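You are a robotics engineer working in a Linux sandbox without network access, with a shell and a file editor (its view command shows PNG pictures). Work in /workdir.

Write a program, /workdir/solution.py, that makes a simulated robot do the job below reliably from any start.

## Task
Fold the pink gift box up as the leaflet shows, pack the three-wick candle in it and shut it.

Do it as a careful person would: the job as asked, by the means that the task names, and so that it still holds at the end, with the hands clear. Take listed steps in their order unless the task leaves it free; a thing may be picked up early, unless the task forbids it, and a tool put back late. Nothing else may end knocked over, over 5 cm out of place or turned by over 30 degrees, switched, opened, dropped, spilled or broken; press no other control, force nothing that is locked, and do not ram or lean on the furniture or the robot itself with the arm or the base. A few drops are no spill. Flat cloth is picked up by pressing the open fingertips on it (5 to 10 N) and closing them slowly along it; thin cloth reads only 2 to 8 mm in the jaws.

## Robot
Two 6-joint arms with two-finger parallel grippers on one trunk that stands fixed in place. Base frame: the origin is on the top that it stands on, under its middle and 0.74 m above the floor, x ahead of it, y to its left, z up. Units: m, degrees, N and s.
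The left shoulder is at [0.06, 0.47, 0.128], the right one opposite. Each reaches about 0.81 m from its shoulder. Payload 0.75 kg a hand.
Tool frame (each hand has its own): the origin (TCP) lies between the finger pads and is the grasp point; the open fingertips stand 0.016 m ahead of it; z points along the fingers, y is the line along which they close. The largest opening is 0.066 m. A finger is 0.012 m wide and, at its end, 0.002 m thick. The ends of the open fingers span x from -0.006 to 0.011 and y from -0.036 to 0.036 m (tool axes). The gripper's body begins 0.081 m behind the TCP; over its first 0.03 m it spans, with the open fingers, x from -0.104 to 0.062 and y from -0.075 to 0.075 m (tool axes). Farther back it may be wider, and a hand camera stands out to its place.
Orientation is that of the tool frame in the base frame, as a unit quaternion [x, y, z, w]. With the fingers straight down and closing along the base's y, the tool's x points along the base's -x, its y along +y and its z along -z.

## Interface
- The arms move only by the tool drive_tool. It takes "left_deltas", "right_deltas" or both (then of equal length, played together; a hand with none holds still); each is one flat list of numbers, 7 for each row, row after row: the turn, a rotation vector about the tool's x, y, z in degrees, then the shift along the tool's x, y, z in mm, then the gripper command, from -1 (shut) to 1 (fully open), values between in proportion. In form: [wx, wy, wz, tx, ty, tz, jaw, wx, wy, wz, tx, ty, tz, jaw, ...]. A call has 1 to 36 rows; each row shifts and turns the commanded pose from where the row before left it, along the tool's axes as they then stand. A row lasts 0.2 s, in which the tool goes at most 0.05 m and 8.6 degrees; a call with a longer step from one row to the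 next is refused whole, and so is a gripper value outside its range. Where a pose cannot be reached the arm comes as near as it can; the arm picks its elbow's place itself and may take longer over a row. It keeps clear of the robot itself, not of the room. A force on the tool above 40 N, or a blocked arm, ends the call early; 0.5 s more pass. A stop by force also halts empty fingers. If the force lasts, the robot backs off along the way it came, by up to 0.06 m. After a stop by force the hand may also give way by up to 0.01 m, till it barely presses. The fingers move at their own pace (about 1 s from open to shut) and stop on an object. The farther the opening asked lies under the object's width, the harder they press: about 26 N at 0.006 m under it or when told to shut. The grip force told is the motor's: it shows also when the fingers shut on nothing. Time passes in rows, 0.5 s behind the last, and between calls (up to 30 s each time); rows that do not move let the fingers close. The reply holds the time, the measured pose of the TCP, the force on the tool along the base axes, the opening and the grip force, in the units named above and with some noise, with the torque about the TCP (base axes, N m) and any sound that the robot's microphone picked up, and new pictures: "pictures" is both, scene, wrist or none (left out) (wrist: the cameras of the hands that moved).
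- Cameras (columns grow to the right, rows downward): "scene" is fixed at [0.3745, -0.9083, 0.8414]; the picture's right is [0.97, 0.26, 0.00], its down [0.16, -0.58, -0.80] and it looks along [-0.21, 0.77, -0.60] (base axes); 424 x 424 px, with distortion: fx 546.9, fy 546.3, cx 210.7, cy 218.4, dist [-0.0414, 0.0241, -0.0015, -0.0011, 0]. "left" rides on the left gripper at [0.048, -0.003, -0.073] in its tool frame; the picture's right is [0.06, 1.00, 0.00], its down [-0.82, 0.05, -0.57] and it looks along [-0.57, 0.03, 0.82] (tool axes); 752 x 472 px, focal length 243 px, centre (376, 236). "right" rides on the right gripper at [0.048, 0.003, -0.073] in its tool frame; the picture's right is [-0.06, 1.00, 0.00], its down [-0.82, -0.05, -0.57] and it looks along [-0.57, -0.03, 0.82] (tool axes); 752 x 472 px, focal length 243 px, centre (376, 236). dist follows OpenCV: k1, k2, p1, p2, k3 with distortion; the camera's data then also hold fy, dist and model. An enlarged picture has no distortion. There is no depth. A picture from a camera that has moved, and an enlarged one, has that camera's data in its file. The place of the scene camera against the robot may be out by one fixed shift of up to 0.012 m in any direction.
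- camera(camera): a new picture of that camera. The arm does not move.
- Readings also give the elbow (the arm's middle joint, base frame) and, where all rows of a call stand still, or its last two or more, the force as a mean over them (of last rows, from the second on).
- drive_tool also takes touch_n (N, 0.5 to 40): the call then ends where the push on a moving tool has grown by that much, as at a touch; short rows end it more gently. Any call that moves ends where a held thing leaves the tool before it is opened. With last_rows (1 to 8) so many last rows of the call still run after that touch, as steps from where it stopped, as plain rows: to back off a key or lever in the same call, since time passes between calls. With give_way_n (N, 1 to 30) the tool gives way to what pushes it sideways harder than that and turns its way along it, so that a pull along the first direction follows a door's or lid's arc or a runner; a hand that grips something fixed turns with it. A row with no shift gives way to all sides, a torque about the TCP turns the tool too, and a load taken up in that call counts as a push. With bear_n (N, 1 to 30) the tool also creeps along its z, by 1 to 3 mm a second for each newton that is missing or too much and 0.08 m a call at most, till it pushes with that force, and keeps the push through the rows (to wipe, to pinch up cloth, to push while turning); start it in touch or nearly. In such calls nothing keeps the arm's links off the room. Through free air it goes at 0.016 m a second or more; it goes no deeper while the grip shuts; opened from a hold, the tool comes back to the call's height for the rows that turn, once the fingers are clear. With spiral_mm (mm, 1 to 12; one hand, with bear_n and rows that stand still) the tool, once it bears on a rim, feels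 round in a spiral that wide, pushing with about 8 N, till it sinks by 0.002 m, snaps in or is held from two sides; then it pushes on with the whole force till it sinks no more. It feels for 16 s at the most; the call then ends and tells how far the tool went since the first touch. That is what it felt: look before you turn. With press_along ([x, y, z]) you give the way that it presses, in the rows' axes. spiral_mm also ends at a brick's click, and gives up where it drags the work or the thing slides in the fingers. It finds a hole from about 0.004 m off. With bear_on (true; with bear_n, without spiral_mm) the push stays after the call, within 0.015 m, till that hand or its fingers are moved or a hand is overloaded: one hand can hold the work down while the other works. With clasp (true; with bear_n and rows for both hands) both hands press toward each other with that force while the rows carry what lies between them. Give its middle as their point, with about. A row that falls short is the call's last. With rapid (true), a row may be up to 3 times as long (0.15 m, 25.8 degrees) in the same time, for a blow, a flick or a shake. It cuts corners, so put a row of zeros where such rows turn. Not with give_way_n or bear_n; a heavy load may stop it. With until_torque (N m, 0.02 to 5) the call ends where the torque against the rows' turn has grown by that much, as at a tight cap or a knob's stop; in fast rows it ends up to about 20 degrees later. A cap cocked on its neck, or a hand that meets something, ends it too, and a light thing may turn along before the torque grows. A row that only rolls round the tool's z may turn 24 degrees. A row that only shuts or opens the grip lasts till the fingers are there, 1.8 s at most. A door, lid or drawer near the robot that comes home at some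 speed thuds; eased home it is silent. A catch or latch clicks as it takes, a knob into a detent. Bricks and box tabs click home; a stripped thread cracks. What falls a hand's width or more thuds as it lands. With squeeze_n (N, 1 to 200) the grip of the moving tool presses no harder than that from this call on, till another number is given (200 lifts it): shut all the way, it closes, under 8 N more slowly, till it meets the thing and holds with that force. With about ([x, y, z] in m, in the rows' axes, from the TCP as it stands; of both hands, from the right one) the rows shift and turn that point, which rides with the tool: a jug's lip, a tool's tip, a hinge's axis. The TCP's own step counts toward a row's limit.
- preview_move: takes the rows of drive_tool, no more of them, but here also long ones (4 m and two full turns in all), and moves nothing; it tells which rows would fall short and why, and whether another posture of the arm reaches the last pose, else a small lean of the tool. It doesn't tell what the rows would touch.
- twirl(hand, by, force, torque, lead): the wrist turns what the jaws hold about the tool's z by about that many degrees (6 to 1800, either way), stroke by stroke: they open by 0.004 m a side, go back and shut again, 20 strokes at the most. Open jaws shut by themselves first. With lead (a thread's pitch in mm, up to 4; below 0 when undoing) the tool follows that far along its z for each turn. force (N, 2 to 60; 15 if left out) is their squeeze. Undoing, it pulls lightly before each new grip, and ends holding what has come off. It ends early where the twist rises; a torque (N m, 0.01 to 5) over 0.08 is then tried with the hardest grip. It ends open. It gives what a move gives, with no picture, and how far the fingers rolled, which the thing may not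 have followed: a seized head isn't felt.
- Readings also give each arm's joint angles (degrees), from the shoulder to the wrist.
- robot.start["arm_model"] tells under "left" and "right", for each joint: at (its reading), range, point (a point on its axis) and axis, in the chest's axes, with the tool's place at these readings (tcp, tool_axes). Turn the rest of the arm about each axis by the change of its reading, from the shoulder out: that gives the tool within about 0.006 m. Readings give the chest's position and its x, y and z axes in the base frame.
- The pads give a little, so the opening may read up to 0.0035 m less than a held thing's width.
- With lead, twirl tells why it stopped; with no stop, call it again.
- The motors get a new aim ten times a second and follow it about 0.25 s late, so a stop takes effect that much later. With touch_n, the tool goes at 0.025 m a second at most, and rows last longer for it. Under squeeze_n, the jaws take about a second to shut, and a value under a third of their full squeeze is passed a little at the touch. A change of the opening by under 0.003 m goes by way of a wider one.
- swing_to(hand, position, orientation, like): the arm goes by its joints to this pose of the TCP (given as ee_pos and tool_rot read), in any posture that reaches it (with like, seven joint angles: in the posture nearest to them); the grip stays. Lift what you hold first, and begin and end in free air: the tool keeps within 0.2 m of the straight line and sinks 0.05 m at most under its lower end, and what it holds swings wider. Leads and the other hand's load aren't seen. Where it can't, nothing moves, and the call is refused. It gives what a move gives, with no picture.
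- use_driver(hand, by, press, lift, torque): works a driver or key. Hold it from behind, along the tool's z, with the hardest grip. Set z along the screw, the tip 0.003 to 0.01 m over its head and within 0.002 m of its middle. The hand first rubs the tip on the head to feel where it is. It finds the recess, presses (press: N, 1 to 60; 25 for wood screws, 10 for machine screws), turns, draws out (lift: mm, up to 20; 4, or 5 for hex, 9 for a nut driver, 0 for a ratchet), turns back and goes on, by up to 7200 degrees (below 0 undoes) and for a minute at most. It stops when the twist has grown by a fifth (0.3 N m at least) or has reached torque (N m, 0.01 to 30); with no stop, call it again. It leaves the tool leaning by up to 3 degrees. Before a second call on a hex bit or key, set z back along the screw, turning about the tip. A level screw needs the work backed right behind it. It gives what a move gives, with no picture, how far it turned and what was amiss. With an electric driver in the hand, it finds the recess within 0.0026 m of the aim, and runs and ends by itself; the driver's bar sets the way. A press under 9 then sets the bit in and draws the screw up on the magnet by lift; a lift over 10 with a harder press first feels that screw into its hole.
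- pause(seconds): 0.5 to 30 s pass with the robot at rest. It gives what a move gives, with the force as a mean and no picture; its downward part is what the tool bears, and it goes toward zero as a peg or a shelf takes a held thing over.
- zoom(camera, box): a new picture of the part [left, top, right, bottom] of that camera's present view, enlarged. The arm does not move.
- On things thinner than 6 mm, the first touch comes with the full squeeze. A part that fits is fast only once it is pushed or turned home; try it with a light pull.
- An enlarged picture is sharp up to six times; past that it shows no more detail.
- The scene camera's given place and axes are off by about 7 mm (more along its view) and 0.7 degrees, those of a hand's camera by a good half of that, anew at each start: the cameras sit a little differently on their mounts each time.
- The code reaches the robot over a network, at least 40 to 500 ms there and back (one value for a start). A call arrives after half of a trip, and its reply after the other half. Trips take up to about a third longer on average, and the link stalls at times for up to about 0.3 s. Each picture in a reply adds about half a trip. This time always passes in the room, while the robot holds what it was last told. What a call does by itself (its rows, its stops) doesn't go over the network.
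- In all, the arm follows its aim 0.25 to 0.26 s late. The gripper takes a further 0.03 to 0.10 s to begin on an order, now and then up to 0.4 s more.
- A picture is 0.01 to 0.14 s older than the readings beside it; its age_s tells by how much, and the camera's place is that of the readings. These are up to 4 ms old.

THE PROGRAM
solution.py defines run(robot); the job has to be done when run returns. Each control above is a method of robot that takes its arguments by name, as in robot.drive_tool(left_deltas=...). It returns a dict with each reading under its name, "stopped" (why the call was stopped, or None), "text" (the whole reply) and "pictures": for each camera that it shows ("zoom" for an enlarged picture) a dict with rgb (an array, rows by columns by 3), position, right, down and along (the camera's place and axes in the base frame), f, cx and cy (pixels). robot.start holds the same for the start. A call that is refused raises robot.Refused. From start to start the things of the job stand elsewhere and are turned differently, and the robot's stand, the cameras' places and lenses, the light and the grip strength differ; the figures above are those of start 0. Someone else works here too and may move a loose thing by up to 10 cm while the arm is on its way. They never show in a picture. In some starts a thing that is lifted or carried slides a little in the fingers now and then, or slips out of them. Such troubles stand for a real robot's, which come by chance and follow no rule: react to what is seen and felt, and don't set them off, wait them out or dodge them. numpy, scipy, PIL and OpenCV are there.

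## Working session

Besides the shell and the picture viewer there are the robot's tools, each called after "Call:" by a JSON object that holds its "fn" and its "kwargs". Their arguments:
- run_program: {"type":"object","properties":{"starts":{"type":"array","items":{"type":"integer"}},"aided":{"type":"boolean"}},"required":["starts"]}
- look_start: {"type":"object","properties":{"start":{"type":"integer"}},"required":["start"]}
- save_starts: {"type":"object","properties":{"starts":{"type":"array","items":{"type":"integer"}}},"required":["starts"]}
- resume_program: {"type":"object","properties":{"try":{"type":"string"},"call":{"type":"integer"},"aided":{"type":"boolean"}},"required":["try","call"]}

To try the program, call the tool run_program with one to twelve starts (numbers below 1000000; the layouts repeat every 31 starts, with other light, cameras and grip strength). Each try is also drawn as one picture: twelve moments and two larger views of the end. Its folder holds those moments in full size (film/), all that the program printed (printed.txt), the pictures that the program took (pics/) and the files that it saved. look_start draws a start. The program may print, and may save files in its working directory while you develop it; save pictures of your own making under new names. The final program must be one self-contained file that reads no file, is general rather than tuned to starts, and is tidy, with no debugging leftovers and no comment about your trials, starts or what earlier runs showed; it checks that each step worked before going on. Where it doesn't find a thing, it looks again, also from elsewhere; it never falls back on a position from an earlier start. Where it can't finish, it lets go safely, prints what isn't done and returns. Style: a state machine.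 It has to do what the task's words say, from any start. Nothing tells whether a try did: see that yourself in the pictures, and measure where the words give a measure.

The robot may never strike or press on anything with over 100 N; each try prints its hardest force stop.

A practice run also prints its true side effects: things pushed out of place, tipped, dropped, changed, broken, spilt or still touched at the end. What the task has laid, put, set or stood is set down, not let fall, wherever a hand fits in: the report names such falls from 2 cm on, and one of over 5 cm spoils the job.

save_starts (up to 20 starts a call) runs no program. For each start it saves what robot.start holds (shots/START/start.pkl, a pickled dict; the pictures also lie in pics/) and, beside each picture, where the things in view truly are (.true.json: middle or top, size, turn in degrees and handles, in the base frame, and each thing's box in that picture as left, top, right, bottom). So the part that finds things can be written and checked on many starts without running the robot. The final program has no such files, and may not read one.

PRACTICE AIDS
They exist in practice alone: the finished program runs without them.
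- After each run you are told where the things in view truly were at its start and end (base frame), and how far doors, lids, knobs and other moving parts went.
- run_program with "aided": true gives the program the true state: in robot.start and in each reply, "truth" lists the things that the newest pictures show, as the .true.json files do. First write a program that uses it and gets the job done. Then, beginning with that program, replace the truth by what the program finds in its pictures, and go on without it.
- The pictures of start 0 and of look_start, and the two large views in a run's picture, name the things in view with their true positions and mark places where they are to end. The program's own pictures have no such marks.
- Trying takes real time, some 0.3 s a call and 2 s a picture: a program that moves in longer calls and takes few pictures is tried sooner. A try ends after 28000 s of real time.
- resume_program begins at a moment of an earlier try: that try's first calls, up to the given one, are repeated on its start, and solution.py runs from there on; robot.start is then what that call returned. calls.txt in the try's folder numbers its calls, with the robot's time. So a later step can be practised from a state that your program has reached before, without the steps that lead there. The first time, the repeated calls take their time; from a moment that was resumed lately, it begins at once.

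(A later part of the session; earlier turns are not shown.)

```bash
cd /workdir; ls dev; cat dev/mot.py
```

```text
c29.py
cal.pkl
core.py
dr.sh
dry.py
e1.py
e10.py
e11.py
e12.py
e13.py
e14.py
e15.py
e2.py
e3.py
e4.py
e5.py
e6.py
e7.py
e8.py
e9.py
fo.py
geo.py
lg.sh
lib0.py
mk.sh
mont.py
mot.py
qc.py
rect.py
rs.py
srch.py
st.py
state.py
t.py
v0.py
import numpy as np, cv2, pickle
from scipy.spatial.transform import Rotation as Rot
from scipy.optimize import least_squares
from scipy.ndimage import map_coordinates
np.set_printoptions(precision=1,suppress=True,linewidth=170)
L,R='left','right'; HANDS=(L,R); SIDE={L:1,R:-1}; OTHER={L:R,R:L}; TAG={L:'L',R:'R'}
rad,deg=np.radians,np.degrees
def sin(a): return np.sin(rad(a))
def cos(a): return np.cos(rad(a))
_log=None
def log(*a):
    global _log
    if _log is None: _log=open('log.txt','w')
    print(*a,file=_log,flush=True)
def unit(v):
    v=np.asarray(v,float); return v/np.linalg.norm(v)
def rv(v): return cv2.Rodrigues(np.asarray(v,float))[0]
def rotvec(M): return Rot.from_matrix(M).as_rotvec()
def Rx(a): return rv([a,0,0])
def Ry(a): return rv([0,a,0])
def Rz(a): return rv([0,0,a])
def pose(M=np.eye(3),p=(0,0,0)):
    T=np.eye(4);T[:3,:3]=M;T[:3,3]=p;return T
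def place(x,y,turn): return pose(Rz(rad(turn)),(x,y,0))
def inv(T): return pose(T[:3,:3].T,-T[:3,:3].T@T[:3,3])
def app(T,P): return np.asarray(P,float)@T[:3,:3].T+T[:3,3]
def framex(z,x):
    z=unit(z); x=np.asarray(x,float); x=unit(x-z*(x@z)); return np.column_stack([x,np.cross(z,x),z])
TOOL=np.array([[0,0,1.],[0,1,0],[-1,0,0]]); TIP=np.array([4.5,0,16])
SH={h:np.array([60,470.*SIDE[h],128]) for h in HANDS}
def fk(h,q,full=False):
    M=Rz(q[0])@Ry(q[1]); e=SH[h]+M@[60,0,300]; M=M@Ry(q[2]-np.pi/2); w=e+M@[300,0,0]
    M=M@Rx(q[3])@Ry(q[4])@Rx(q[5]); T=pose(M@TOOL,w+M@[200,0,0])
    return (T,e,w) if full else T
def canon(h,a):
    s=-SIDE[h]; return rad([s*a[0],a[1],a[3],s*a[4],a[5],s*a[6]])
LO=rad([-175,-104,2,-175,-105,-175]);HI=rad([175,70,178,175,126,175])
def ik(h,T,near=None,bent=0):
    M=T[:3,:3]; w=T[:3,3]-200*M[:,2]-SH[h]; hd=np.arctan2(w[1],w[0]); r=np.hypot(w[0],w[1]); U=np.hypot(60,300); a0=np.arctan2(60,300); d=min(np.hypot(r,w[2]),U+299.9)
    sh=np.arctan2(r,w[2])-np.arccos((U*U+d*d-9e4)/(2*U*d))-a0
    el=np.pi-np.arccos((U*U+9e4-d*d)/(2*U*300))+a0
    M=(Rz(hd)@Ry(sh+el-np.pi/2)).T@M@TOOL.T; out=[]
    for s in(1,-1):
        out.append(np.array([hd,sh,el,np.arctan2(s*M[1,0],-s*M[2,0]),s*np.arccos(np.clip(M[0,0],-1,1)),np.arctan2(s*M[0,1],s*M[0,2])]))
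    if bent: return out[bent<0]
    return min(out,key=lambda q:abs(q[3])) if near is None else min(out,key=lambda q:abs(q-near).sum())
BAND=rad([[-.2,-1.7,-.8,-.2,-.2,-.25],[.2,-.15,.3,.2,.3,.2]]); K=np.array([43,265,227,10.4,37,10.4])
def jac(h,q):
    T=fk(h,q); J=[]
    for d in np.eye(6):
        D=(fk(h,q+1e-5*d)-T)*1e5; W=D[:3,:3]@T[:3,:3].T; J.append([*app(D,TIP),W[2,1],W[0,2],W[1,0]])
    return np.array(J).T/1000
def lean(u,v,cam=180):
    "wrist leans by u degrees to the front and v degrees outward; the hand's camera faces azimuth cam"
    return framex([-np.tan(rad(u)),-np.tan(rad(v)),-1],[cos(cam),sin(cam),0])
def slant(az,tilt,roll=0):
    "wrist leans by tilt toward azimuth az; at roll 0 the jaws are level and the hand's camera faces that way too"
    return Rz(rad(az))@Ry(rad(tilt))@np.diag([1.,-1,-1])@Rz(rad(roll))
MIRROR=np.diag([1.,-1,1])
class Aim:
    def __init__(s,p,M,gap,f=(0,0,0),m=(0,0,0)): s.m=np.array(m,float); s.p=np.array(p,float); s.M=M; s.gap=gap; s.f=np.array(f,float)
    def T(s): return pose(s.M,s.p-s.M@TIP)
    def but(s,**kw): return Aim(**{**vars(s),**kw})
    def by(s,*d): return s.but(p=s.p+d)
    def toward(s,o,t): return Aim(s.p+(o.p-s.p)*t,s.M@rv(rotvec(s.M.T@o.M)*t),s.gap+(o.gap-s.gap)*t,s.f+(o.f-s.f)*t,s.m+(o.m-s.m)*t)
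    def mirrored(s,h): return s if h==L else Aim(MIRROR@s.p,MIRROR@s.M@MIRROR,s.gap,MIRROR@s.f,-MIRROR@s.m)
    def into(s,F): return Aim(app(F,s.p),F[:3,:3]@s.M,s.gap,F[:3,:3]@s.f,F[:3,:3]@s.m)
NAMES={'front wall':'front','back wall':'back','lid':'lid','tuck flap':'tuck'}
for a,b in(('right','L'),('left','R')):
    for c,d in(('front ear','fear'),('back ear','bear'),('lid wing','wing'),('outer wall','outer'),('wall top','top'),('inner wall','inner')): NAMES[a+' '+c]=d+b
class Rig:
    def __init__(s,robot):
        s.robot=robot; s.r=dict(robot.start); s.F=np.eye(4); s.ang={}; s.n=0
        s.dq={h:np.zeros(6) for h in HANDS}; s.sh={h:np.zeros(3) for h in HANDS}
        s.cmd={}; s.aim={}; s.qaim={}; s.lead={}; s.band={h:BAND.copy() for h in HANDS}
    def sync(s,h):
        T=s.true(h); s.cmd[h]=s.read(h); s.qaim[h]=s.q(h); s.lead[h]=np.full(6,.5)
        s.aim[h]=Aim(app(T,TIP),T[:3,:3],s.aim[h].gap if h in s.aim else min(66,s.r[h+'_opening']*1000))
    def read(s,h): return pose(Rot.from_quat(s.r[h+'_tool_rot']).as_matrix(),np.array(s.r[h+'_ee_pos'])*1000)
    def q(s,h): return ik(h,s.read(h),canon(h,s.r[h+'_joint angles']))
    def true(s,h): return pose(p=s.sh[h])@fk(h,s.q(h)+s.dq[h])
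    def joints(s,h,a): return ik(h,pose(p=-s.sh[h])@a.T(),s.qaim[h]+s.dq[h])-s.dq[h]
    def call(s,name,**kw):
        r=getattr(s.robot,name)(**kw); s.r={**s.r,'stopped':None,**r}; s.n+=1
        for t in r.get('truth',[]):
            k=t['name'].replace('pink gift box ','')
            if k in NAMES: s.ang[NAMES[k]]=t['now']
            elif k=='pink gift box': s.box=t
            elif 'candle' in k: s.candle=t
        return r
    def swing(s,h,a,bent=0):
        a=a.mirrored(h).into(s.F); s.qaim[h]=ik(h,a.T(),bent=bent); q=s.joints(h,a); C=fk(h,q); k=-SIDE[h]; d=deg(q)
        s.call('swing_to',hand=h,like=[float(x) for x in(k*d[0],d[1],0,d[2],k*d[3],d[4],k*d[5])],position=list(C[:3,3]/1000),orientation=list(Rot.from_matrix(C[:3,:3]).as_quat()))
        s.cmd[h]=C; s.qaim[h]=q; s.lead[h][:]=.5; s.aim[h]=a.but(gap=s.aim[h].gap); s.snap()
    def play(s,ways,**kw):
        n=max(len(w) for w in ways.values()); ways={h:w+[w[-1]]*(n-len(w)) for h,w in ways.items()}
        pic=kw.pop('pictures',None); free=kw.pop('free',False); run={h:np.zeros(6) for h in ways}; rows={h:[] for h in ways}
        for i in range(n):
            D={}
            for h,w in ways.items():
                a=w[i]; q=s.joints(h,a); d=q-s.qaim[h]; s.lead[h]=np.clip(s.lead[h]+d/rad(.12),0,1)
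                if a.f[2]<-4.5: s.lead[h][1:3]=jac(h,q)[2,1:3]<0
                run[h]=np.where(d*run[h]<0,0,run[h])+d; s.qaim[h]=q; s.aim[h]=a; lo,hi=s.band[h]
                C=fk(h,q+lo+(hi-lo)*s.lead[h]+jac(h,q).T@np.r_[a.f,a.m]/K); D[h]=inv(s.cmd[h])@C; s.cmd[h]=C
            k=int(max(max(np.linalg.norm(T[:3,3])/48,deg(np.linalg.norm(rotvec(T[:3,:3])))/8.4) for T in D.values()))+1
            for h,T in D.items():
                w=rotvec(T[:3,:3])/k; rows[h]+=[[*deg(w),*rv(-w*j)@T[:3,3]/k,np.clip(s.aim[h].gap/33-1,-1,1)] for j in range(k)]
        n=len(rows[h])
        for i in range(0,n,36):
            args={h+'_deltas':[float(x) for row in rows[h][i:i+36] for x in row] for h in ways}
            if pic and i+36>=n: args['pictures']=pic
            r=s.call('drive_tool',**args,**kw)
            if 'lick' in r['text'] or 'ound' in r['text']: log('SOUND',[l for l in r['text'].split('\n') if 'lick' in l or 'ound' in l])
            if r['stopped']:
                log('STOPPED',r['stopped'][:90])
                for h in ways: s.sync(h)
                s.snap(); return False
        for h in ways if free else ():
            e=np.clip(s.qaim[h]-s.q(h),-rad(.6),rad(.6))
            for j in np.flatnonzero(abs(run[h])>rad(1)): s.band[h][int(run[h][j]>0),j]+=.4*e[j]
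        s.snap(); return True
    def move(s,h,*aims,**kw):
        "through free air, easing in at the end"
        w=s.path(h,aims,30,7); A=w[-2] if len(w)>1 else s.aim[h]
        return s.play({h:w[:-1]+[A.toward(w[-1],t) for t in(.6,.9,1)]},free=True,**kw)
    def touch(s,h,a,deepest=7):
        "goes down from the aim till the fingertip stands; gives how far above the aim that was"
        z=0
        while True:
            s.go(h,a.by(0,0,z).but(f=(0,0,-5)),step=4); now=s.tip(h)[2]-a.p[2]
            if now>z-1.2 or now<-deepest: return now
            z=now
    def path(s,h,aims,step=25,turn=6):
        A=s.aim[h]; out=[]
        for B in aims:
            B=B.mirrored(h).into(s.F)
            n=int(np.ceil(max(1,np.linalg.norm(B.f-A.f)/2,np.linalg.norm(B.p-A.p)/step,abs(B.gap-A.gap)/max(step/2,5),deg(np.linalg.norm(rotvec(A.M.T@B.M)))/turn)))
            out+=[A.toward(B,k/n) for k in range(1,n+1)]; A=B
        return out
    def go(s,h,*aims,step=25,turn=6,**kw): return s.play({h:s.path(h,aims,step,turn)},**kw)
    def work(s,h,*aims,step=8,turn=4,**kw):
        "moves one hand while the other, which holds the card down, takes up its push"
        w=s.path(h,aims,step,turn); o=s.aim[OTHER[h]]; held=[]
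        for a in w:
            f=-.8*a.f*[1,1,0]; held.append(o.but(f=[*f[:2],o.f[2]],m=[0,0,np.cross(a.p-o.p,f)[2]]))
        return s.play({h:w,OTHER[h]:held},**kw)
    def ride(s,h,a,F,step=14,turn=4,**kw):
        "slides the box, which the hand holds at the aim a, to the frame F"
        F0=s.F; A=s.now(h); w=rotvec(F0[:3,:3].T@F[:3,:3]); n=int(max(np.linalg.norm(F[:3,3]-F0[:3,3])/step,deg(abs(w[2]))/turn,len(s.path(h,[a],step,turn))))+1; s.F=F
        return s.play({h:[A.toward(a,t).mirrored(h).into(pose(F0[:3,:3]@rv(w*t),F0[:3,3]+t*(F[:3,3]-F0[:3,3]))) for t in np.linspace(0,1,n+1)[1:]]},**kw)
    def both(s,left,right,step=25,turn=6,**kw): return s.play({L:s.path(L,left,step,turn),R:s.path(R,right,step,turn)},**kw)
    def now(s,h): return s.aim[h].into(inv(s.F)).mirrored(h)
    def tip(s,h): return app(inv(s.F)@s.true(h),TIP)*[1,SIDE[h],1]
    def frame(s):
        b=s.box; s.F=pose(Rz(rad(b['yaw']-90)),[b['centre'][0]*1000,b['centre'][1]*1000,0])
    def show(s,h,tag='',only=None):
        p=s.tip(h); b=s.box; d=app(inv(s.F),np.array(b['centre'])*1000)
        log(f"#{s.n} {tag} {h[0]}",p.round(0).astype(int),'e',p-s.now(h).p,f"g{s.r[h+'_opening']*1000:.0f}",' '.join(f'{k}{v:.0f}' for k,v in s.ang.items() if abs(v)>.9 and(only is None or any(o in k for o in only.split()))),
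            f"|{d[0]:.0f},{d[1]:.0f},{d[2]:.0f} y{b['yaw']-90-deg(np.arctan2(s.F[1,0],s.F[0,0])):.0f} t{b['tilt']}")
    def zoomat(g,P,half):
        if not hasattr(g,'scene'): g.scene=g.robot.start['pictures'].get('scene') or g.call('camera',camera='scene')['pictures']['scene']
        pic=g.scene; d=app(g.F,P)/1000-pic['position']; z=d@pic['along']; u=pic['cx']+pic['f']*(d@pic['right'])/z; v=pic['cy']+pic['f']*(d@pic['down'])/z
        h=min(half/1000*pic['f']/z,211);u=np.clip(u,h,423-h);v=np.clip(v,h,423-h)
        return g.call('zoom',camera='scene',box=[int(u-h),int(v-h),int(u+h),int(v+h)])['pictures']['zoom']
    def expect(s,**ang):
        if 'Fake' in type(s.robot).__name__: s.robot.expect(s,ang); s.ang.update(ang)
    def snap(s):
        if 'Fake' in type(s.robot).__name__: return
        d={k:v for k,v in vars(s).items() if k not in('robot','r','scene')}; d['aim']={h:vars(a) for h,a in s.aim.items()}; d['qs']={h:s.q(h) for h in HANDS}
        with open('snaps.pkl','ab') as f: pickle.dump(d,f)
def resume(robot):
    import base64
    g=Rig(robot); d=pickle.loads(base64.b64decode(STATE)); d['aim']={h:Aim(**a) for h,a in d['aim'].items()}; vars(g).update(d)
    if 'Fake' in type(robot).__name__:
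        robot.n=g.n; robot.ang=dict(g.ang); robot.q=dict(g.qaim); BOX[:]=g.box['centre']; YAW[0]=g.box['yaw']
    return g
def force(g,h):
    "force that the hand exerts, from the soft joints' give, in the box frame"
    q=g.q(h); c=ik(h,g.cmd[h],q); t=K*(c-q-g.band[h].mean(0)); J=jac(h,q)[:3]; W=np.diag(1/(K*(g.band[h][1]-g.band[h][0])))
    return (g.F[:3,:3].T@np.linalg.lstsq(W@J.T,W@t,rcond=None)[0])*[1,SIDE[h],1]
```

```bash
cd /workdir/dev; cat geo.py c29.py st.py e13.py
```

```text
# name: parent, a point of the hinge, the way the flat panel points from it, outline of the flat panel
def _panels():
    notch=[(106,11),(101,9.5),(97.5,6),(96,0),(97.5,-6),(101,-9.5),(106,-11)]
    tuck=[(-211.7,73.3),(-236,73.3),(-244,71.5),(-251.5,66.5),(-256,60),(-258,52)]
    P={'base':(None,(0,0),(1,0),[(54,88.3),(-54,88.3),(-54,-88.3),(54,-88.3)]),
       'front':('base',(54,0),(1,0),[(54,-85.3),(106,-85.3),*notch[::-1],(106,85.3),(54,85.3)]),
       'back':('base',(-54,0),(-1,0),[(-54,85.3),(-107,85.3),(-107,-85.3),(-54,-85.3)]),
       'lid':('back',(-107,0),(-1,0),[(-107,77),(-211.7,77),(-211.7,-77),(-107,-77)]),
       'tuck':('lid',(-211.7,0),(-1,0),tuck+[(u,-v) for u,v in tuck[::-1]])}
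    ear=[(56.5,85),(103.8,85),(102.3,109),(88.3,134),(60,134),(56.5,130.5)]
    for s,n in((1,'L'),(-1,'R')):
        side={'fear':('front',85,ear),'bear':('back',85,[(-u,v) for u,v in ear[::-1]]),
              'wing':('lid',77,[(-109.5,77),(-110.5,85),(-114,92),(-120,99),(-128,106),(-140,114),(-153,121.3),(-189,121.3),(-204.5,77)]),
              'outer':('base',88.3,[(55,88.3),(55,141.3),(-55,141.3),(-55,88.3)]),
              'top':('outer'+n,141.3,[(50.5,141.3),(50.5,148.1),(-50.5,148.1),(-50.5,141.3)]),
              'inner':('top'+n,148.1,[(50.5,148.1),(48,198),(-48,198),(-50.5,148.1)])}
        for k,(parent,v0,line) in side.items(): P[k+n]=(parent,(0,v0*s),(0,s),[(u,v*s) for u,v in line[::s]])
    return P
PANELS=_panels(); HINGES=list(PANELS)[1:]
def folded(angles):
    T={'base':np.eye(4)}
    for k in HINGES:
        parent,h,d,_=PANELS[k]; h=np.array([*h,1.5]); R=rv(np.array([d[1],-d[0],0])*rad(angles.get(k,0)))
        T[k]=T[parent]@pose(R,h-R@h)
    return T
CAL29=[([0.0221934,0.01799,-0.0202644,-0.0236154,0.0730581,0.0086813],[7.465,0.997,1.294]),([-0.00007,-0.004422,0.004529,-0.00003,-0.004572,-0.015071],[-1.74,1.378,-1.357])]
HOME=Aim((230,220,150),lean(0,15),66)
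def setup(robot):
    g=Rig(robot)
    for h,(a,b) in zip(HANDS,CAL29): g.dq[h]=np.array(a); g.sh[h]=np.array(b); g.sync(h)
    for h in HANDS: g.swing(h,HOME)
    g.call('camera',camera='scene'); g.frame()
    return g
def finger(p,M,gap,d,f=(0,0,0)):
    "aim at which the fingertip on the side d has its lowest corner at p"
    s=np.sign(M[:,1]@d); return Aim(np.array(p,float)-M[:,1]*s*gap/2+M[:,0]*5.5*np.clip(M[2,0]*8,-1,1),M,gap,f)
def look(g):
    g.call('camera',camera='scene'); g.frame()
def hold(g,h,u,v,M,gap=66,N=10):
    a=Aim((u,v,3+5.5*abs(M[2,0])),M,gap); g.swing(h,a.by(0,0,110)); g.move(h,a.by(0,0,10)); g.go(h,a,a.but(f=(0,0,-N)),step=6)
def leave(g,h,rise=110,*away):
    a=g.now(h); a=a.but(p=np.r_[g.tip(h)[:2],a.p[2]],f=np.zeros(3),m=np.zeros(3)); g.go(h,a,a.by(0,0,12),step=12); g.go(h,a.by(0,0,rise),*[a.by(0,0,rise).by(*d) for d in away])
def yaw(F): return deg(np.arctan2(F[1,0],F[0,0]))
def drag(g,x,y,turn,N=5):
    F0=g.F; y0=yaw(F0); u=np.clip(125*np.tan(rad(y0+turn)/2),-40,40)
    A={h:Aim((u*SIDE[h],125,3),slant(90,8,-90),0) for h in HANDS}
    for h in HANDS: g.swing(h,A[h].by(0,0,120))
    g.both(*[[A[h].by(0,0,12)] for h in HANDS]); A={h:a.but(f=np.array([0,0,-N])) for h,a in A.items()}; g.both([A[L]],[A[R]],step=6)
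    n=int(max(abs(turn-y0)/5,np.hypot(*(F0[:2,3]-(x,y)))/14,1))+1
    Fs=[pose(Rz(rad(y0+(turn-y0)*t)),F0[:3,3]+t*((x,y,0)-F0[:3,3])) for t in np.linspace(0,1,n+1)[1:]]
    g.F=Fs[-1]; g.play({h:[A[h].mirrored(h).into(F) for F in Fs] for h in HANDS})
    for h in HANDS: g.show(h,f"dragged {g.r[h+'_ft_force']}")
    w=[A[h].but(p=np.r_[g.tip(h)[:2],3],f=np.zeros(3)) for h in HANDS]; g.both(*[[b.by(0,0,14)] for b in w],step=12); g.both(*[[b.by(0,0,120)] for b in w]); look(g); log(g.F[:2,3],yaw(g.F))
def span(A,d,tilt,gap,cam):
    "hand whose inner fingertip is at A and whose outer one lies gap along d, raised by tilt"
    d=np.array([*d,0.]); y=d*cos(tilt)+[0,0,sin(tilt)]; z=d*sin(tilt)-[0,0,cos(tilt)]
    return Aim(np.array(A,float)+y*gap/2,framex(z,[cos(cam),sin(cam),0]),gap)
def tips(g,h,d):
    "heights of the inner and the outer fingertip"
    T=inv(g.F)@g.true(h); y=T[:3,1]*[1,SIDE[h],1]; y=y*np.sign(y[:2]@d)*g.r[h+'_opening']*500
    return g.tip(h)[2]-y[2],g.tip(h)[2]+y[2]
def flip(g,h,E,d,cam,top,F=8,N=11,only=None):
    "pins the card behind a crease with one finger and turns the flap up by its edge with the other"
    A=np.array([*E,3.])-np.array([*d,0.])*59
    a=span(A+[0,0,3.6],d,-5.7,66,cam); g.swing(h,a.by(0,0,70)); g.move(h,a.by(0,0,7)); g.touch(h,a); zb=tips(g,h,d)[1]
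    a=span(A+[0,0,zb],d,1,66,cam); g.go(h,a.by(0,0,6),step=6,turn=3); g.touch(h,a); za=tips(g,h,d)[0]
    A[2]=za; f=np.array([0,0,-N]); t0=deg((zb+.2-za)/66); g.show(h,f'level {za:.1f} {zb:.1f}',only)
    def at(t,gap,ask):
        a=span(A,d,t,gap,cam); return a.but(f=f,m=np.cross(A-a.p,f)/1000,gap=ask)
    for attempt in range(6):
        g.go(h,at(t0,66,66),step=4,turn=1)
        g.play({h:[at(t0,60,40).mirrored(h).into(g.F)]*5},squeeze_n=F,pictures='scene'); gap=g.r[h+'_opening']*1000; g.show(h,'shut',only)
        if gap>50: g.go(h,at(top/2,gap-1,40),at(top,gap-3,40),step=3,turn=2.5,pictures='scene'); gap=g.r[h+'_opening']*1000; g.show(h,"top",only)
        a=g.now(h).but(f=np.zeros(3),m=np.zeros(3),gap=66); g.play({h:[b.mirrored(h).into(g.F) for b in(a,a,a.by(0,0,4),a.by(0,0,8))]},squeeze_n=200); a=g.now(h); g.go(h,a.by(*(a.M[:,2]*-15)).by(0,0,10),span(A+[0,0,60],d,10,66,cam),step=15); look(g); g.show(h,'free',only)
        if gap>=48: return za-3
        a=span(A,d,t0,66,cam); g.go(h,a.by(0,0,40)); g.move(h,a.by(0,0,7)); g.go(h,a,step=4)
    assert 0
def on_ear(k,wall,ear,r,s,gap,z=0,skew=30,f=(0,0,0)):
    "fingers astride an ear, their tips r from the wall's crease and s from the ear's"
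    out=np.array([k*cos(wall),0,sin(wall)]); e=np.array([-k*sin(wall)*sin(ear),cos(ear),cos(wall)*sin(ear)])
    return Aim(np.array([54*k,85,1.5+z])+r*out+s*e,framex(-e*cos(skew)-out*sin(skew),-out),gap,f)
def wall(g,h,k):
    name='front' if k>0 else 'back'; ear=name[0]+'ear'+TAG[h]; X=lambda w,e:g.expect(**{name:w,ear:e})
    z=flip(g,h,(74*k,134),(0,1),180,38); X(0,20)
    B=lambda t:np.interp(t,(0,30,90,135,153),(45,42,0,-25,-35))
    P=lambda t,gap=0,f=2:on_ear(k,t,B(t),24,14,gap,z,27,f=(0,0,-f*(t>10)))
    E=lambda v,w:finger((78*k,v,z+w),P(0).M,32,(0,1,0))
    g.swing(h,E(160,60),-1)
    pin(g,OTHER[h],5,0,7); look(g); g.move(h,E(150,6)); g.go(h,E(142,2),E(120,2),step=6,pictures='scene'); g.show(h,'under'); X(0,45); g.go(h,P(0,20),step=5,pictures='scene'); g.show(h,'in')
    g.go(h,P(0),step=10,pictures='scene'); g.show(h,'pinch'); leave(g,OTHER[h],70,(80,160,40))
    if k<0: g.ride(h,P(0),place(245,-20,48),pictures='scene'); g.show(h,'slid')
    for tt in((15,30,45,60,75,90,105,120,130),):
        X(min(137,tt[-1]),B(tt[-1])); g.go(h,*[P(t) for t in tt],step=6,turn=4,pictures='scene'); g.show(h,tt)
    for t,f in((142,6),(153,11)): X(t,B(t)); g.go(h,P(t,f=f),step=6,turn=3,pictures='scene'); g.show(h,t)
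    X(88,0); g.go(h,P(135,f=3),P(110),P(88),step=8,turn=5)
    g.ride(h,P(88,f=0),place(215,0,0) if k>0 else place(195,-10,10),pictures='scene'); g.show(h,'slid')
    a=P(88,30,0); g.go(h,a,a.by(*a.M[:,2]*-40),a.by(*a.M[:,2]*-45).by(0,0,40),step=12); look(g); g.show(h,'free')
def fetch(g,h,x,y,turn):
    "slides the box by its front wall"
    w=g.ang['front']; out=np.array([cos(w),0,sin(w)]); P=lambda r,gap:Aim(np.array([54,40,1.5])+r*out,framex(-out-[0,.35,0],(0,1,0)),gap)
    g.swing(h,P(120,40)); g.move(h,P(30,40)); g.go(h,P(30,0),step=12); g.ride(h,P(30,0),place(x,y,turn)); g.go(h,P(30,30),P(120,30),step=20); look(g); log('fetched',g.F[:2,3],yaw(g.F))
def pin(g,h,u=10,v=15,N=8,M=slant(70,25,-150)):
    A=Aim((u,v,4),M,0); g.swing(h,A.by(10,30,120)); g.move(h,A.by(0,0,60),A.by(0,0,10)); g.go(h,A,A.but(f=np.array([0,0,-N])),step=6)
def ear(g,h,k):
    name='fb'[k<0]+'ear'+TAG[h]; w=g.ang['front' if k>0 else 'back']; up=np.array([k*cos(w),0,sin(w)]); n=np.array([-k*sin(w),0,cos(w)]); y=np.array([0,1.,0])
    def P(b,f=0,s=34,c=5):
        m=y*sin(b)-n*cos(b); at=lambda *x:np.interp(b,(0,75,150),x)
        M=lean(at(20,5,-10),at(15,22,14)) if k>0 else lean(at(8,24,30),at(38,31,20),at(220,203,180))
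        return Aim(np.array([54*k,85,1.5])+22*up+s*(y*cos(b)+n*sin(b))+c*m,M,0,-f*m*[1,1,0])
    if k>0: g.move(h,P(0,s=38,c=22).by(0,0,60),P(0,s=38,c=18))
    else: g.move(h,P(0,s=80,c=22).by(60,0,30),P(0,s=75,c=22).by(0,0,10),P(0,s=40,c=20))
    for bb in((0,30,60,90),(115,135,150)):
        g.expect(**{name:bb[-1]}); g.work(h,*[P(b,.7) for b in bb],step=9,pictures='scene'); g.show(h,f'{bb} {force(g,h)}','ear front back')
    g.expect(**{name:85}); g.work(h,P(120),P(90),P(80,c=22),step=14); g.go(h,P(80,c=40).by(0,0,50),pictures='scene'); g.show(h,'free','ear front back')
def ears(g,h):
    g.swing(h,Aim((60,160,110),lean(20,15),0)); pin(g,OTHER[h]); look(g)
    ear(g,h,1); ear(g,h,-1)
def upright(g,h):
    w=g.ang['back']; M=lean(0,45,200); a=Aim((-54-115*cos(w)-25,108,115*sin(w)),M,0)
    g.move(h,a.by(70,70,0),a.by(0,60,0),a); g.expect(back=94,lid=12); g.work(h,Aim((-50,108,115),M,0,(.3,0,0)),Aim((-15,108,112),M,0,(.7,0,0)),pictures='scene'); g.show(h,'push')
    g.expect(back=87,lid=0); g.work(h,Aim((-70,108,115),M,0),step=12); g.go(h,Aim((-70,165,120),M,0),pictures='scene'); g.show(h,'free')
    M=lean(25,10); g.move(h,Aim((100,150,110),M,0),Aim((100,55,60),M,0),Aim((92,55,40),M,0)); g.expect(front=94); g.work(h,Aim((55,55,40),M,0,(-1.5,0,0)),pictures='scene'); g.show(h,'push')
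    g.expect(front=87); g.work(h,Aim((80,55,40),M,0)); g.go(h,Aim((95,120,100),M,0),pictures='scene'); g.show(h,'free')
def inner(g,h):
    t=TAG[h]; g.z=flip(g,h,(15,198),(0,1),180,42,only='outer top inner'); g.expect(**{'top'+t:8,'inner'+t:16}); g.swing(h,Aim((40,170,130),lean(10,10),66))
def on_side(o,c,r=38,gap=None,f=0,z=0):
    a=o+c; t=np.interp(c,(0,134,180),(0,20,66)); v=88.3+53*cos(o)+6.8*cos(o+t)+r*cos(a)+2*sin(a); w=z+1.5+53*sin(o)+6.8*sin(o+t)+r*sin(a)-2*cos(a)
    gap=np.interp(a,(130,190),(0,60)) if gap is None else gap
    return finger((4,v,w),lean(np.interp(a,(60,160),(22,8)),np.interp(a,(20,70,120,165,215),(40,36,22,12,0))),gap,(0,-1,0),(0,-f*sin(a),f*cos(a)))
def curl(g,h):
    t=TAG[h]; only='outer top inner ear front back'.replace('r ','r'+t+' ').replace('top','top'+t); P=on_side
    g.move(h,P(0,4,70).by(0,0,80),P(0,4,66)); g.go(h,P(0,5,44),step=6)
    for oc in(((12,25),(30,35),(50,45),(70,55),(85,70)),((90,95),(90,112))):
        o,c=oc[-1]; g.expect(**{'outer'+t:o,'top'+t:c/7,'inner'+t:c*6/7}); g.work(h,*[P(o,c,f=1) for o,c in oc],step=6,pictures='scene'); g.show(h,oc[-1],only)
def click(g,h):
    t=TAG[h]; only='outer top inner ear front back'.replace('r ','r'+t+' ').replace('top','top'+t); P=on_side
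    for c,gap,f in((130,52,2),(142,42,3),(154,32,4),(166,22,4),(178,12,4),(180,0,4)):
        g.expect(**{'top'+t:c-114,'inner'+t:114}); a=P(90,c,gap=max(gap,10)); g.go(h,a.but(gap=gap,f=np.array([0,0,-f*sin(c)])),step=5,pictures='scene'); g.show(h,c,only)
    g.zoomat((0,88*SIDE[h],40),110)
    a=g.now(h).but(gap=40); g.go(h,a,a.by(0,0,90),step=14,pictures='scene'); g.show(h,'free',only)
def run(robot):
    g=resume(robot); look(g); g.expect(**g.ang); g.swing(L,Aim((60,200,130),lean(10,10),66))
    wall(g,R,-1); wall(g,R,1)
    g.swing(R,Aim((40,170,130),lean(10,10),66)); inner(g,L); inner(g,R); ears(g,R); leave(g,L,80,(40,110,30)); ears(g,L); upright(g,L); curl(g,L); click(g,L); leave(g,R,80,(40,110,30))
```

Call:
{"fn": "resume_program", "kwargs": {"try": "032_start29", "call": 11, "aided": true}}

```text
start 29: the program ran to its end; ended at 345 s after 154 calls; force stops 1, the hardest at 40 N; side effects: none; picture: runs/048_start29/film.png
truly, at the start (base frame, m): pink gift box middle [0.222, -0.014, 0.002], turned 89.0 degrees; three-wick candle middle [0.108, 0.269, 0.017], turned 28.0 degrees; pink gift box inside top [0.218, -0.014, 0.003], turned 89.0 degrees; pink gift box left front ear middle [0.3, -0.123, 0.002], turned to -0.0 degrees (shut 90.0, open 0.0); pink gift box front wall middle [0.302, -0.014, 0.002], turned to 0.0 degrees (shut 90.0, open 0.0); pink gift box left outer wall middle [0.22, -0.129, 0.002], turned to -0.0 degrees (shut 90.0, open 0.0); pink gift box left wall top middle [0.22, -0.158, 0.002], turned to 0.0 degrees (shut 90.0, open 0.0); pink gift box right front ear middle [0.302, 0.094, 0.002], turned to -0.0 degrees (shut 90.0, open 0.0); pink gift box left inner wall middle [0.22, -0.188, 0.002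], turned to 0.0 degrees (shut 90.0, open 0.0); pink gift box left back ear middle [0.141, -0.121, 0.002], turned to 0.0 degrees (shut 90.0, open 0.0); pink gift box right outer wall middle [0.223, 0.101, 0.002], turned to -0.0 degrees (shut 90.0, open 0.0); pink gift box back wall middle [0.141, -0.013, 0.002], turned to -0.0 degrees (shut 90.0, open 0.0); pink gift box right inner wall middle [0.223, 0.161, 0.002], turned to 0.0 degrees (shut 90.0, open 0.0); pink gift box right wall top middle [0.223, 0.131, 0.002], turned to 0.0 degrees (shut 90.0, open 0.0); pink gift box right back ear middle [0.143, 0.096, 0.002], turned to 0.0 degrees (shut 90.0, open 0.0); pink gift box left lid wing middle [0.06, -0.108, 0.002], turned to 0.0 degrees (shut 90.0, open 0.0)
truly, at the end (base frame, m): pink gift box middle [0.215, 0.004, 0.002], turned 89.0 degrees; three-wick candle middle [0.108, 0.269, 0.017], turned 28.0 degrees; pink gift box inside top [0.211, 0.004, 0.003], turned 89.0 degrees; pink gift box right inner wall middle [0.217, 0.11, 0.067], turned to 68.9 degrees (shut 90.0, open 0.0); pink gift box right wall top middle [0.217, 0.128, 0.046], turned to 17.3 degrees (shut 90.0, open 0.0); pink gift box right lid wing middle [0.144, 0.101, 0.106], turned to 16.0 degrees (shut 90.0, open 0.0); pink gift box right front ear middle [0.253, 0.094, 0.031], turned to 76.5 degrees (shut 90.0, open 0.0); pink gift box right outer wall middle [0.217, 0.11, 0.022], turned to 50.2 degrees (shut 90.0, open 0.0); pink gift box right back ear middle [0.179, 0.095, 0.031], turned to 75.7 degrees (shut 90.0, open 0.0); pink gift box left front ear middle [0.251, -0.087, 0.031], turned to 76.9 degrees (shut 90.0, open 0.0); pink gift box lid middle [0.137, 0.005, 0.104],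 turned to 0.9 degrees (shut 90.0, open 0.0); pink gift box left inner wall middle [0.212, -0.169, 0.01], turned to 17.1 degrees (shut 90.0, open 0.0); pink gift box left wall top middle [0.213, -0.141, 0.002], turned to 1.0 degrees (shut 90.0, open 0.0); pink gift box left outer wall middle [0.213, -0.111, 0.002], turned to 0.1 degrees (shut 90.0, open 0.0); pink gift box left lid wing middle [0.136, -0.091, 0.105], turned to 0.2 degrees (shut 90.0, open 0.0); pink gift box left back ear middle [0.176, -0.087, 0.031], turned to 72.5 degrees (shut 90.0, open 0.0)
truly, parts that move: pink gift box left front ear turns from 90 (shut) to 0 (open) degrees: -0 at the start, -28.7 to 148.4 on the way, 76.9 at the end; pink gift box front wall turns from 90 (shut) to 0 (open) degrees: 0 at the start, 0 to 143.7 on the way, 77.6 at the end; pink gift box left outer wall turns from 90 (shut) to 0 (open) degrees: -0 at the start, -0.2 to 2.8 on the way, 0.1 at the end; pink gift box left wall top turns from 90 (shut) to 0 (open) degrees: 0 at the start, 0 to 6.3 on the way, 1 at the end; pink gift box right front ear turns from 90 (shut) to 0 (open) degrees: -0 at the start, -15.9 to 147 on the way, 76.5 at the end; pink gift box left inner wall turns from 90 (shut) to 0 (open) degrees: 0 at the start, 0 to 43.3 on the way, 17.1 at the end; pink gift box left back ear turns from 90 (shut) to 0 (open) degrees: 0 at the start, -33.1 to 140.5 on the way, 72.5 at the end; pink gift box right outer wall turns from 90 (shut) to 0 (open) degrees: -0 at the start, -0.2 to 90.5 on the way, 50.2 at the end
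```

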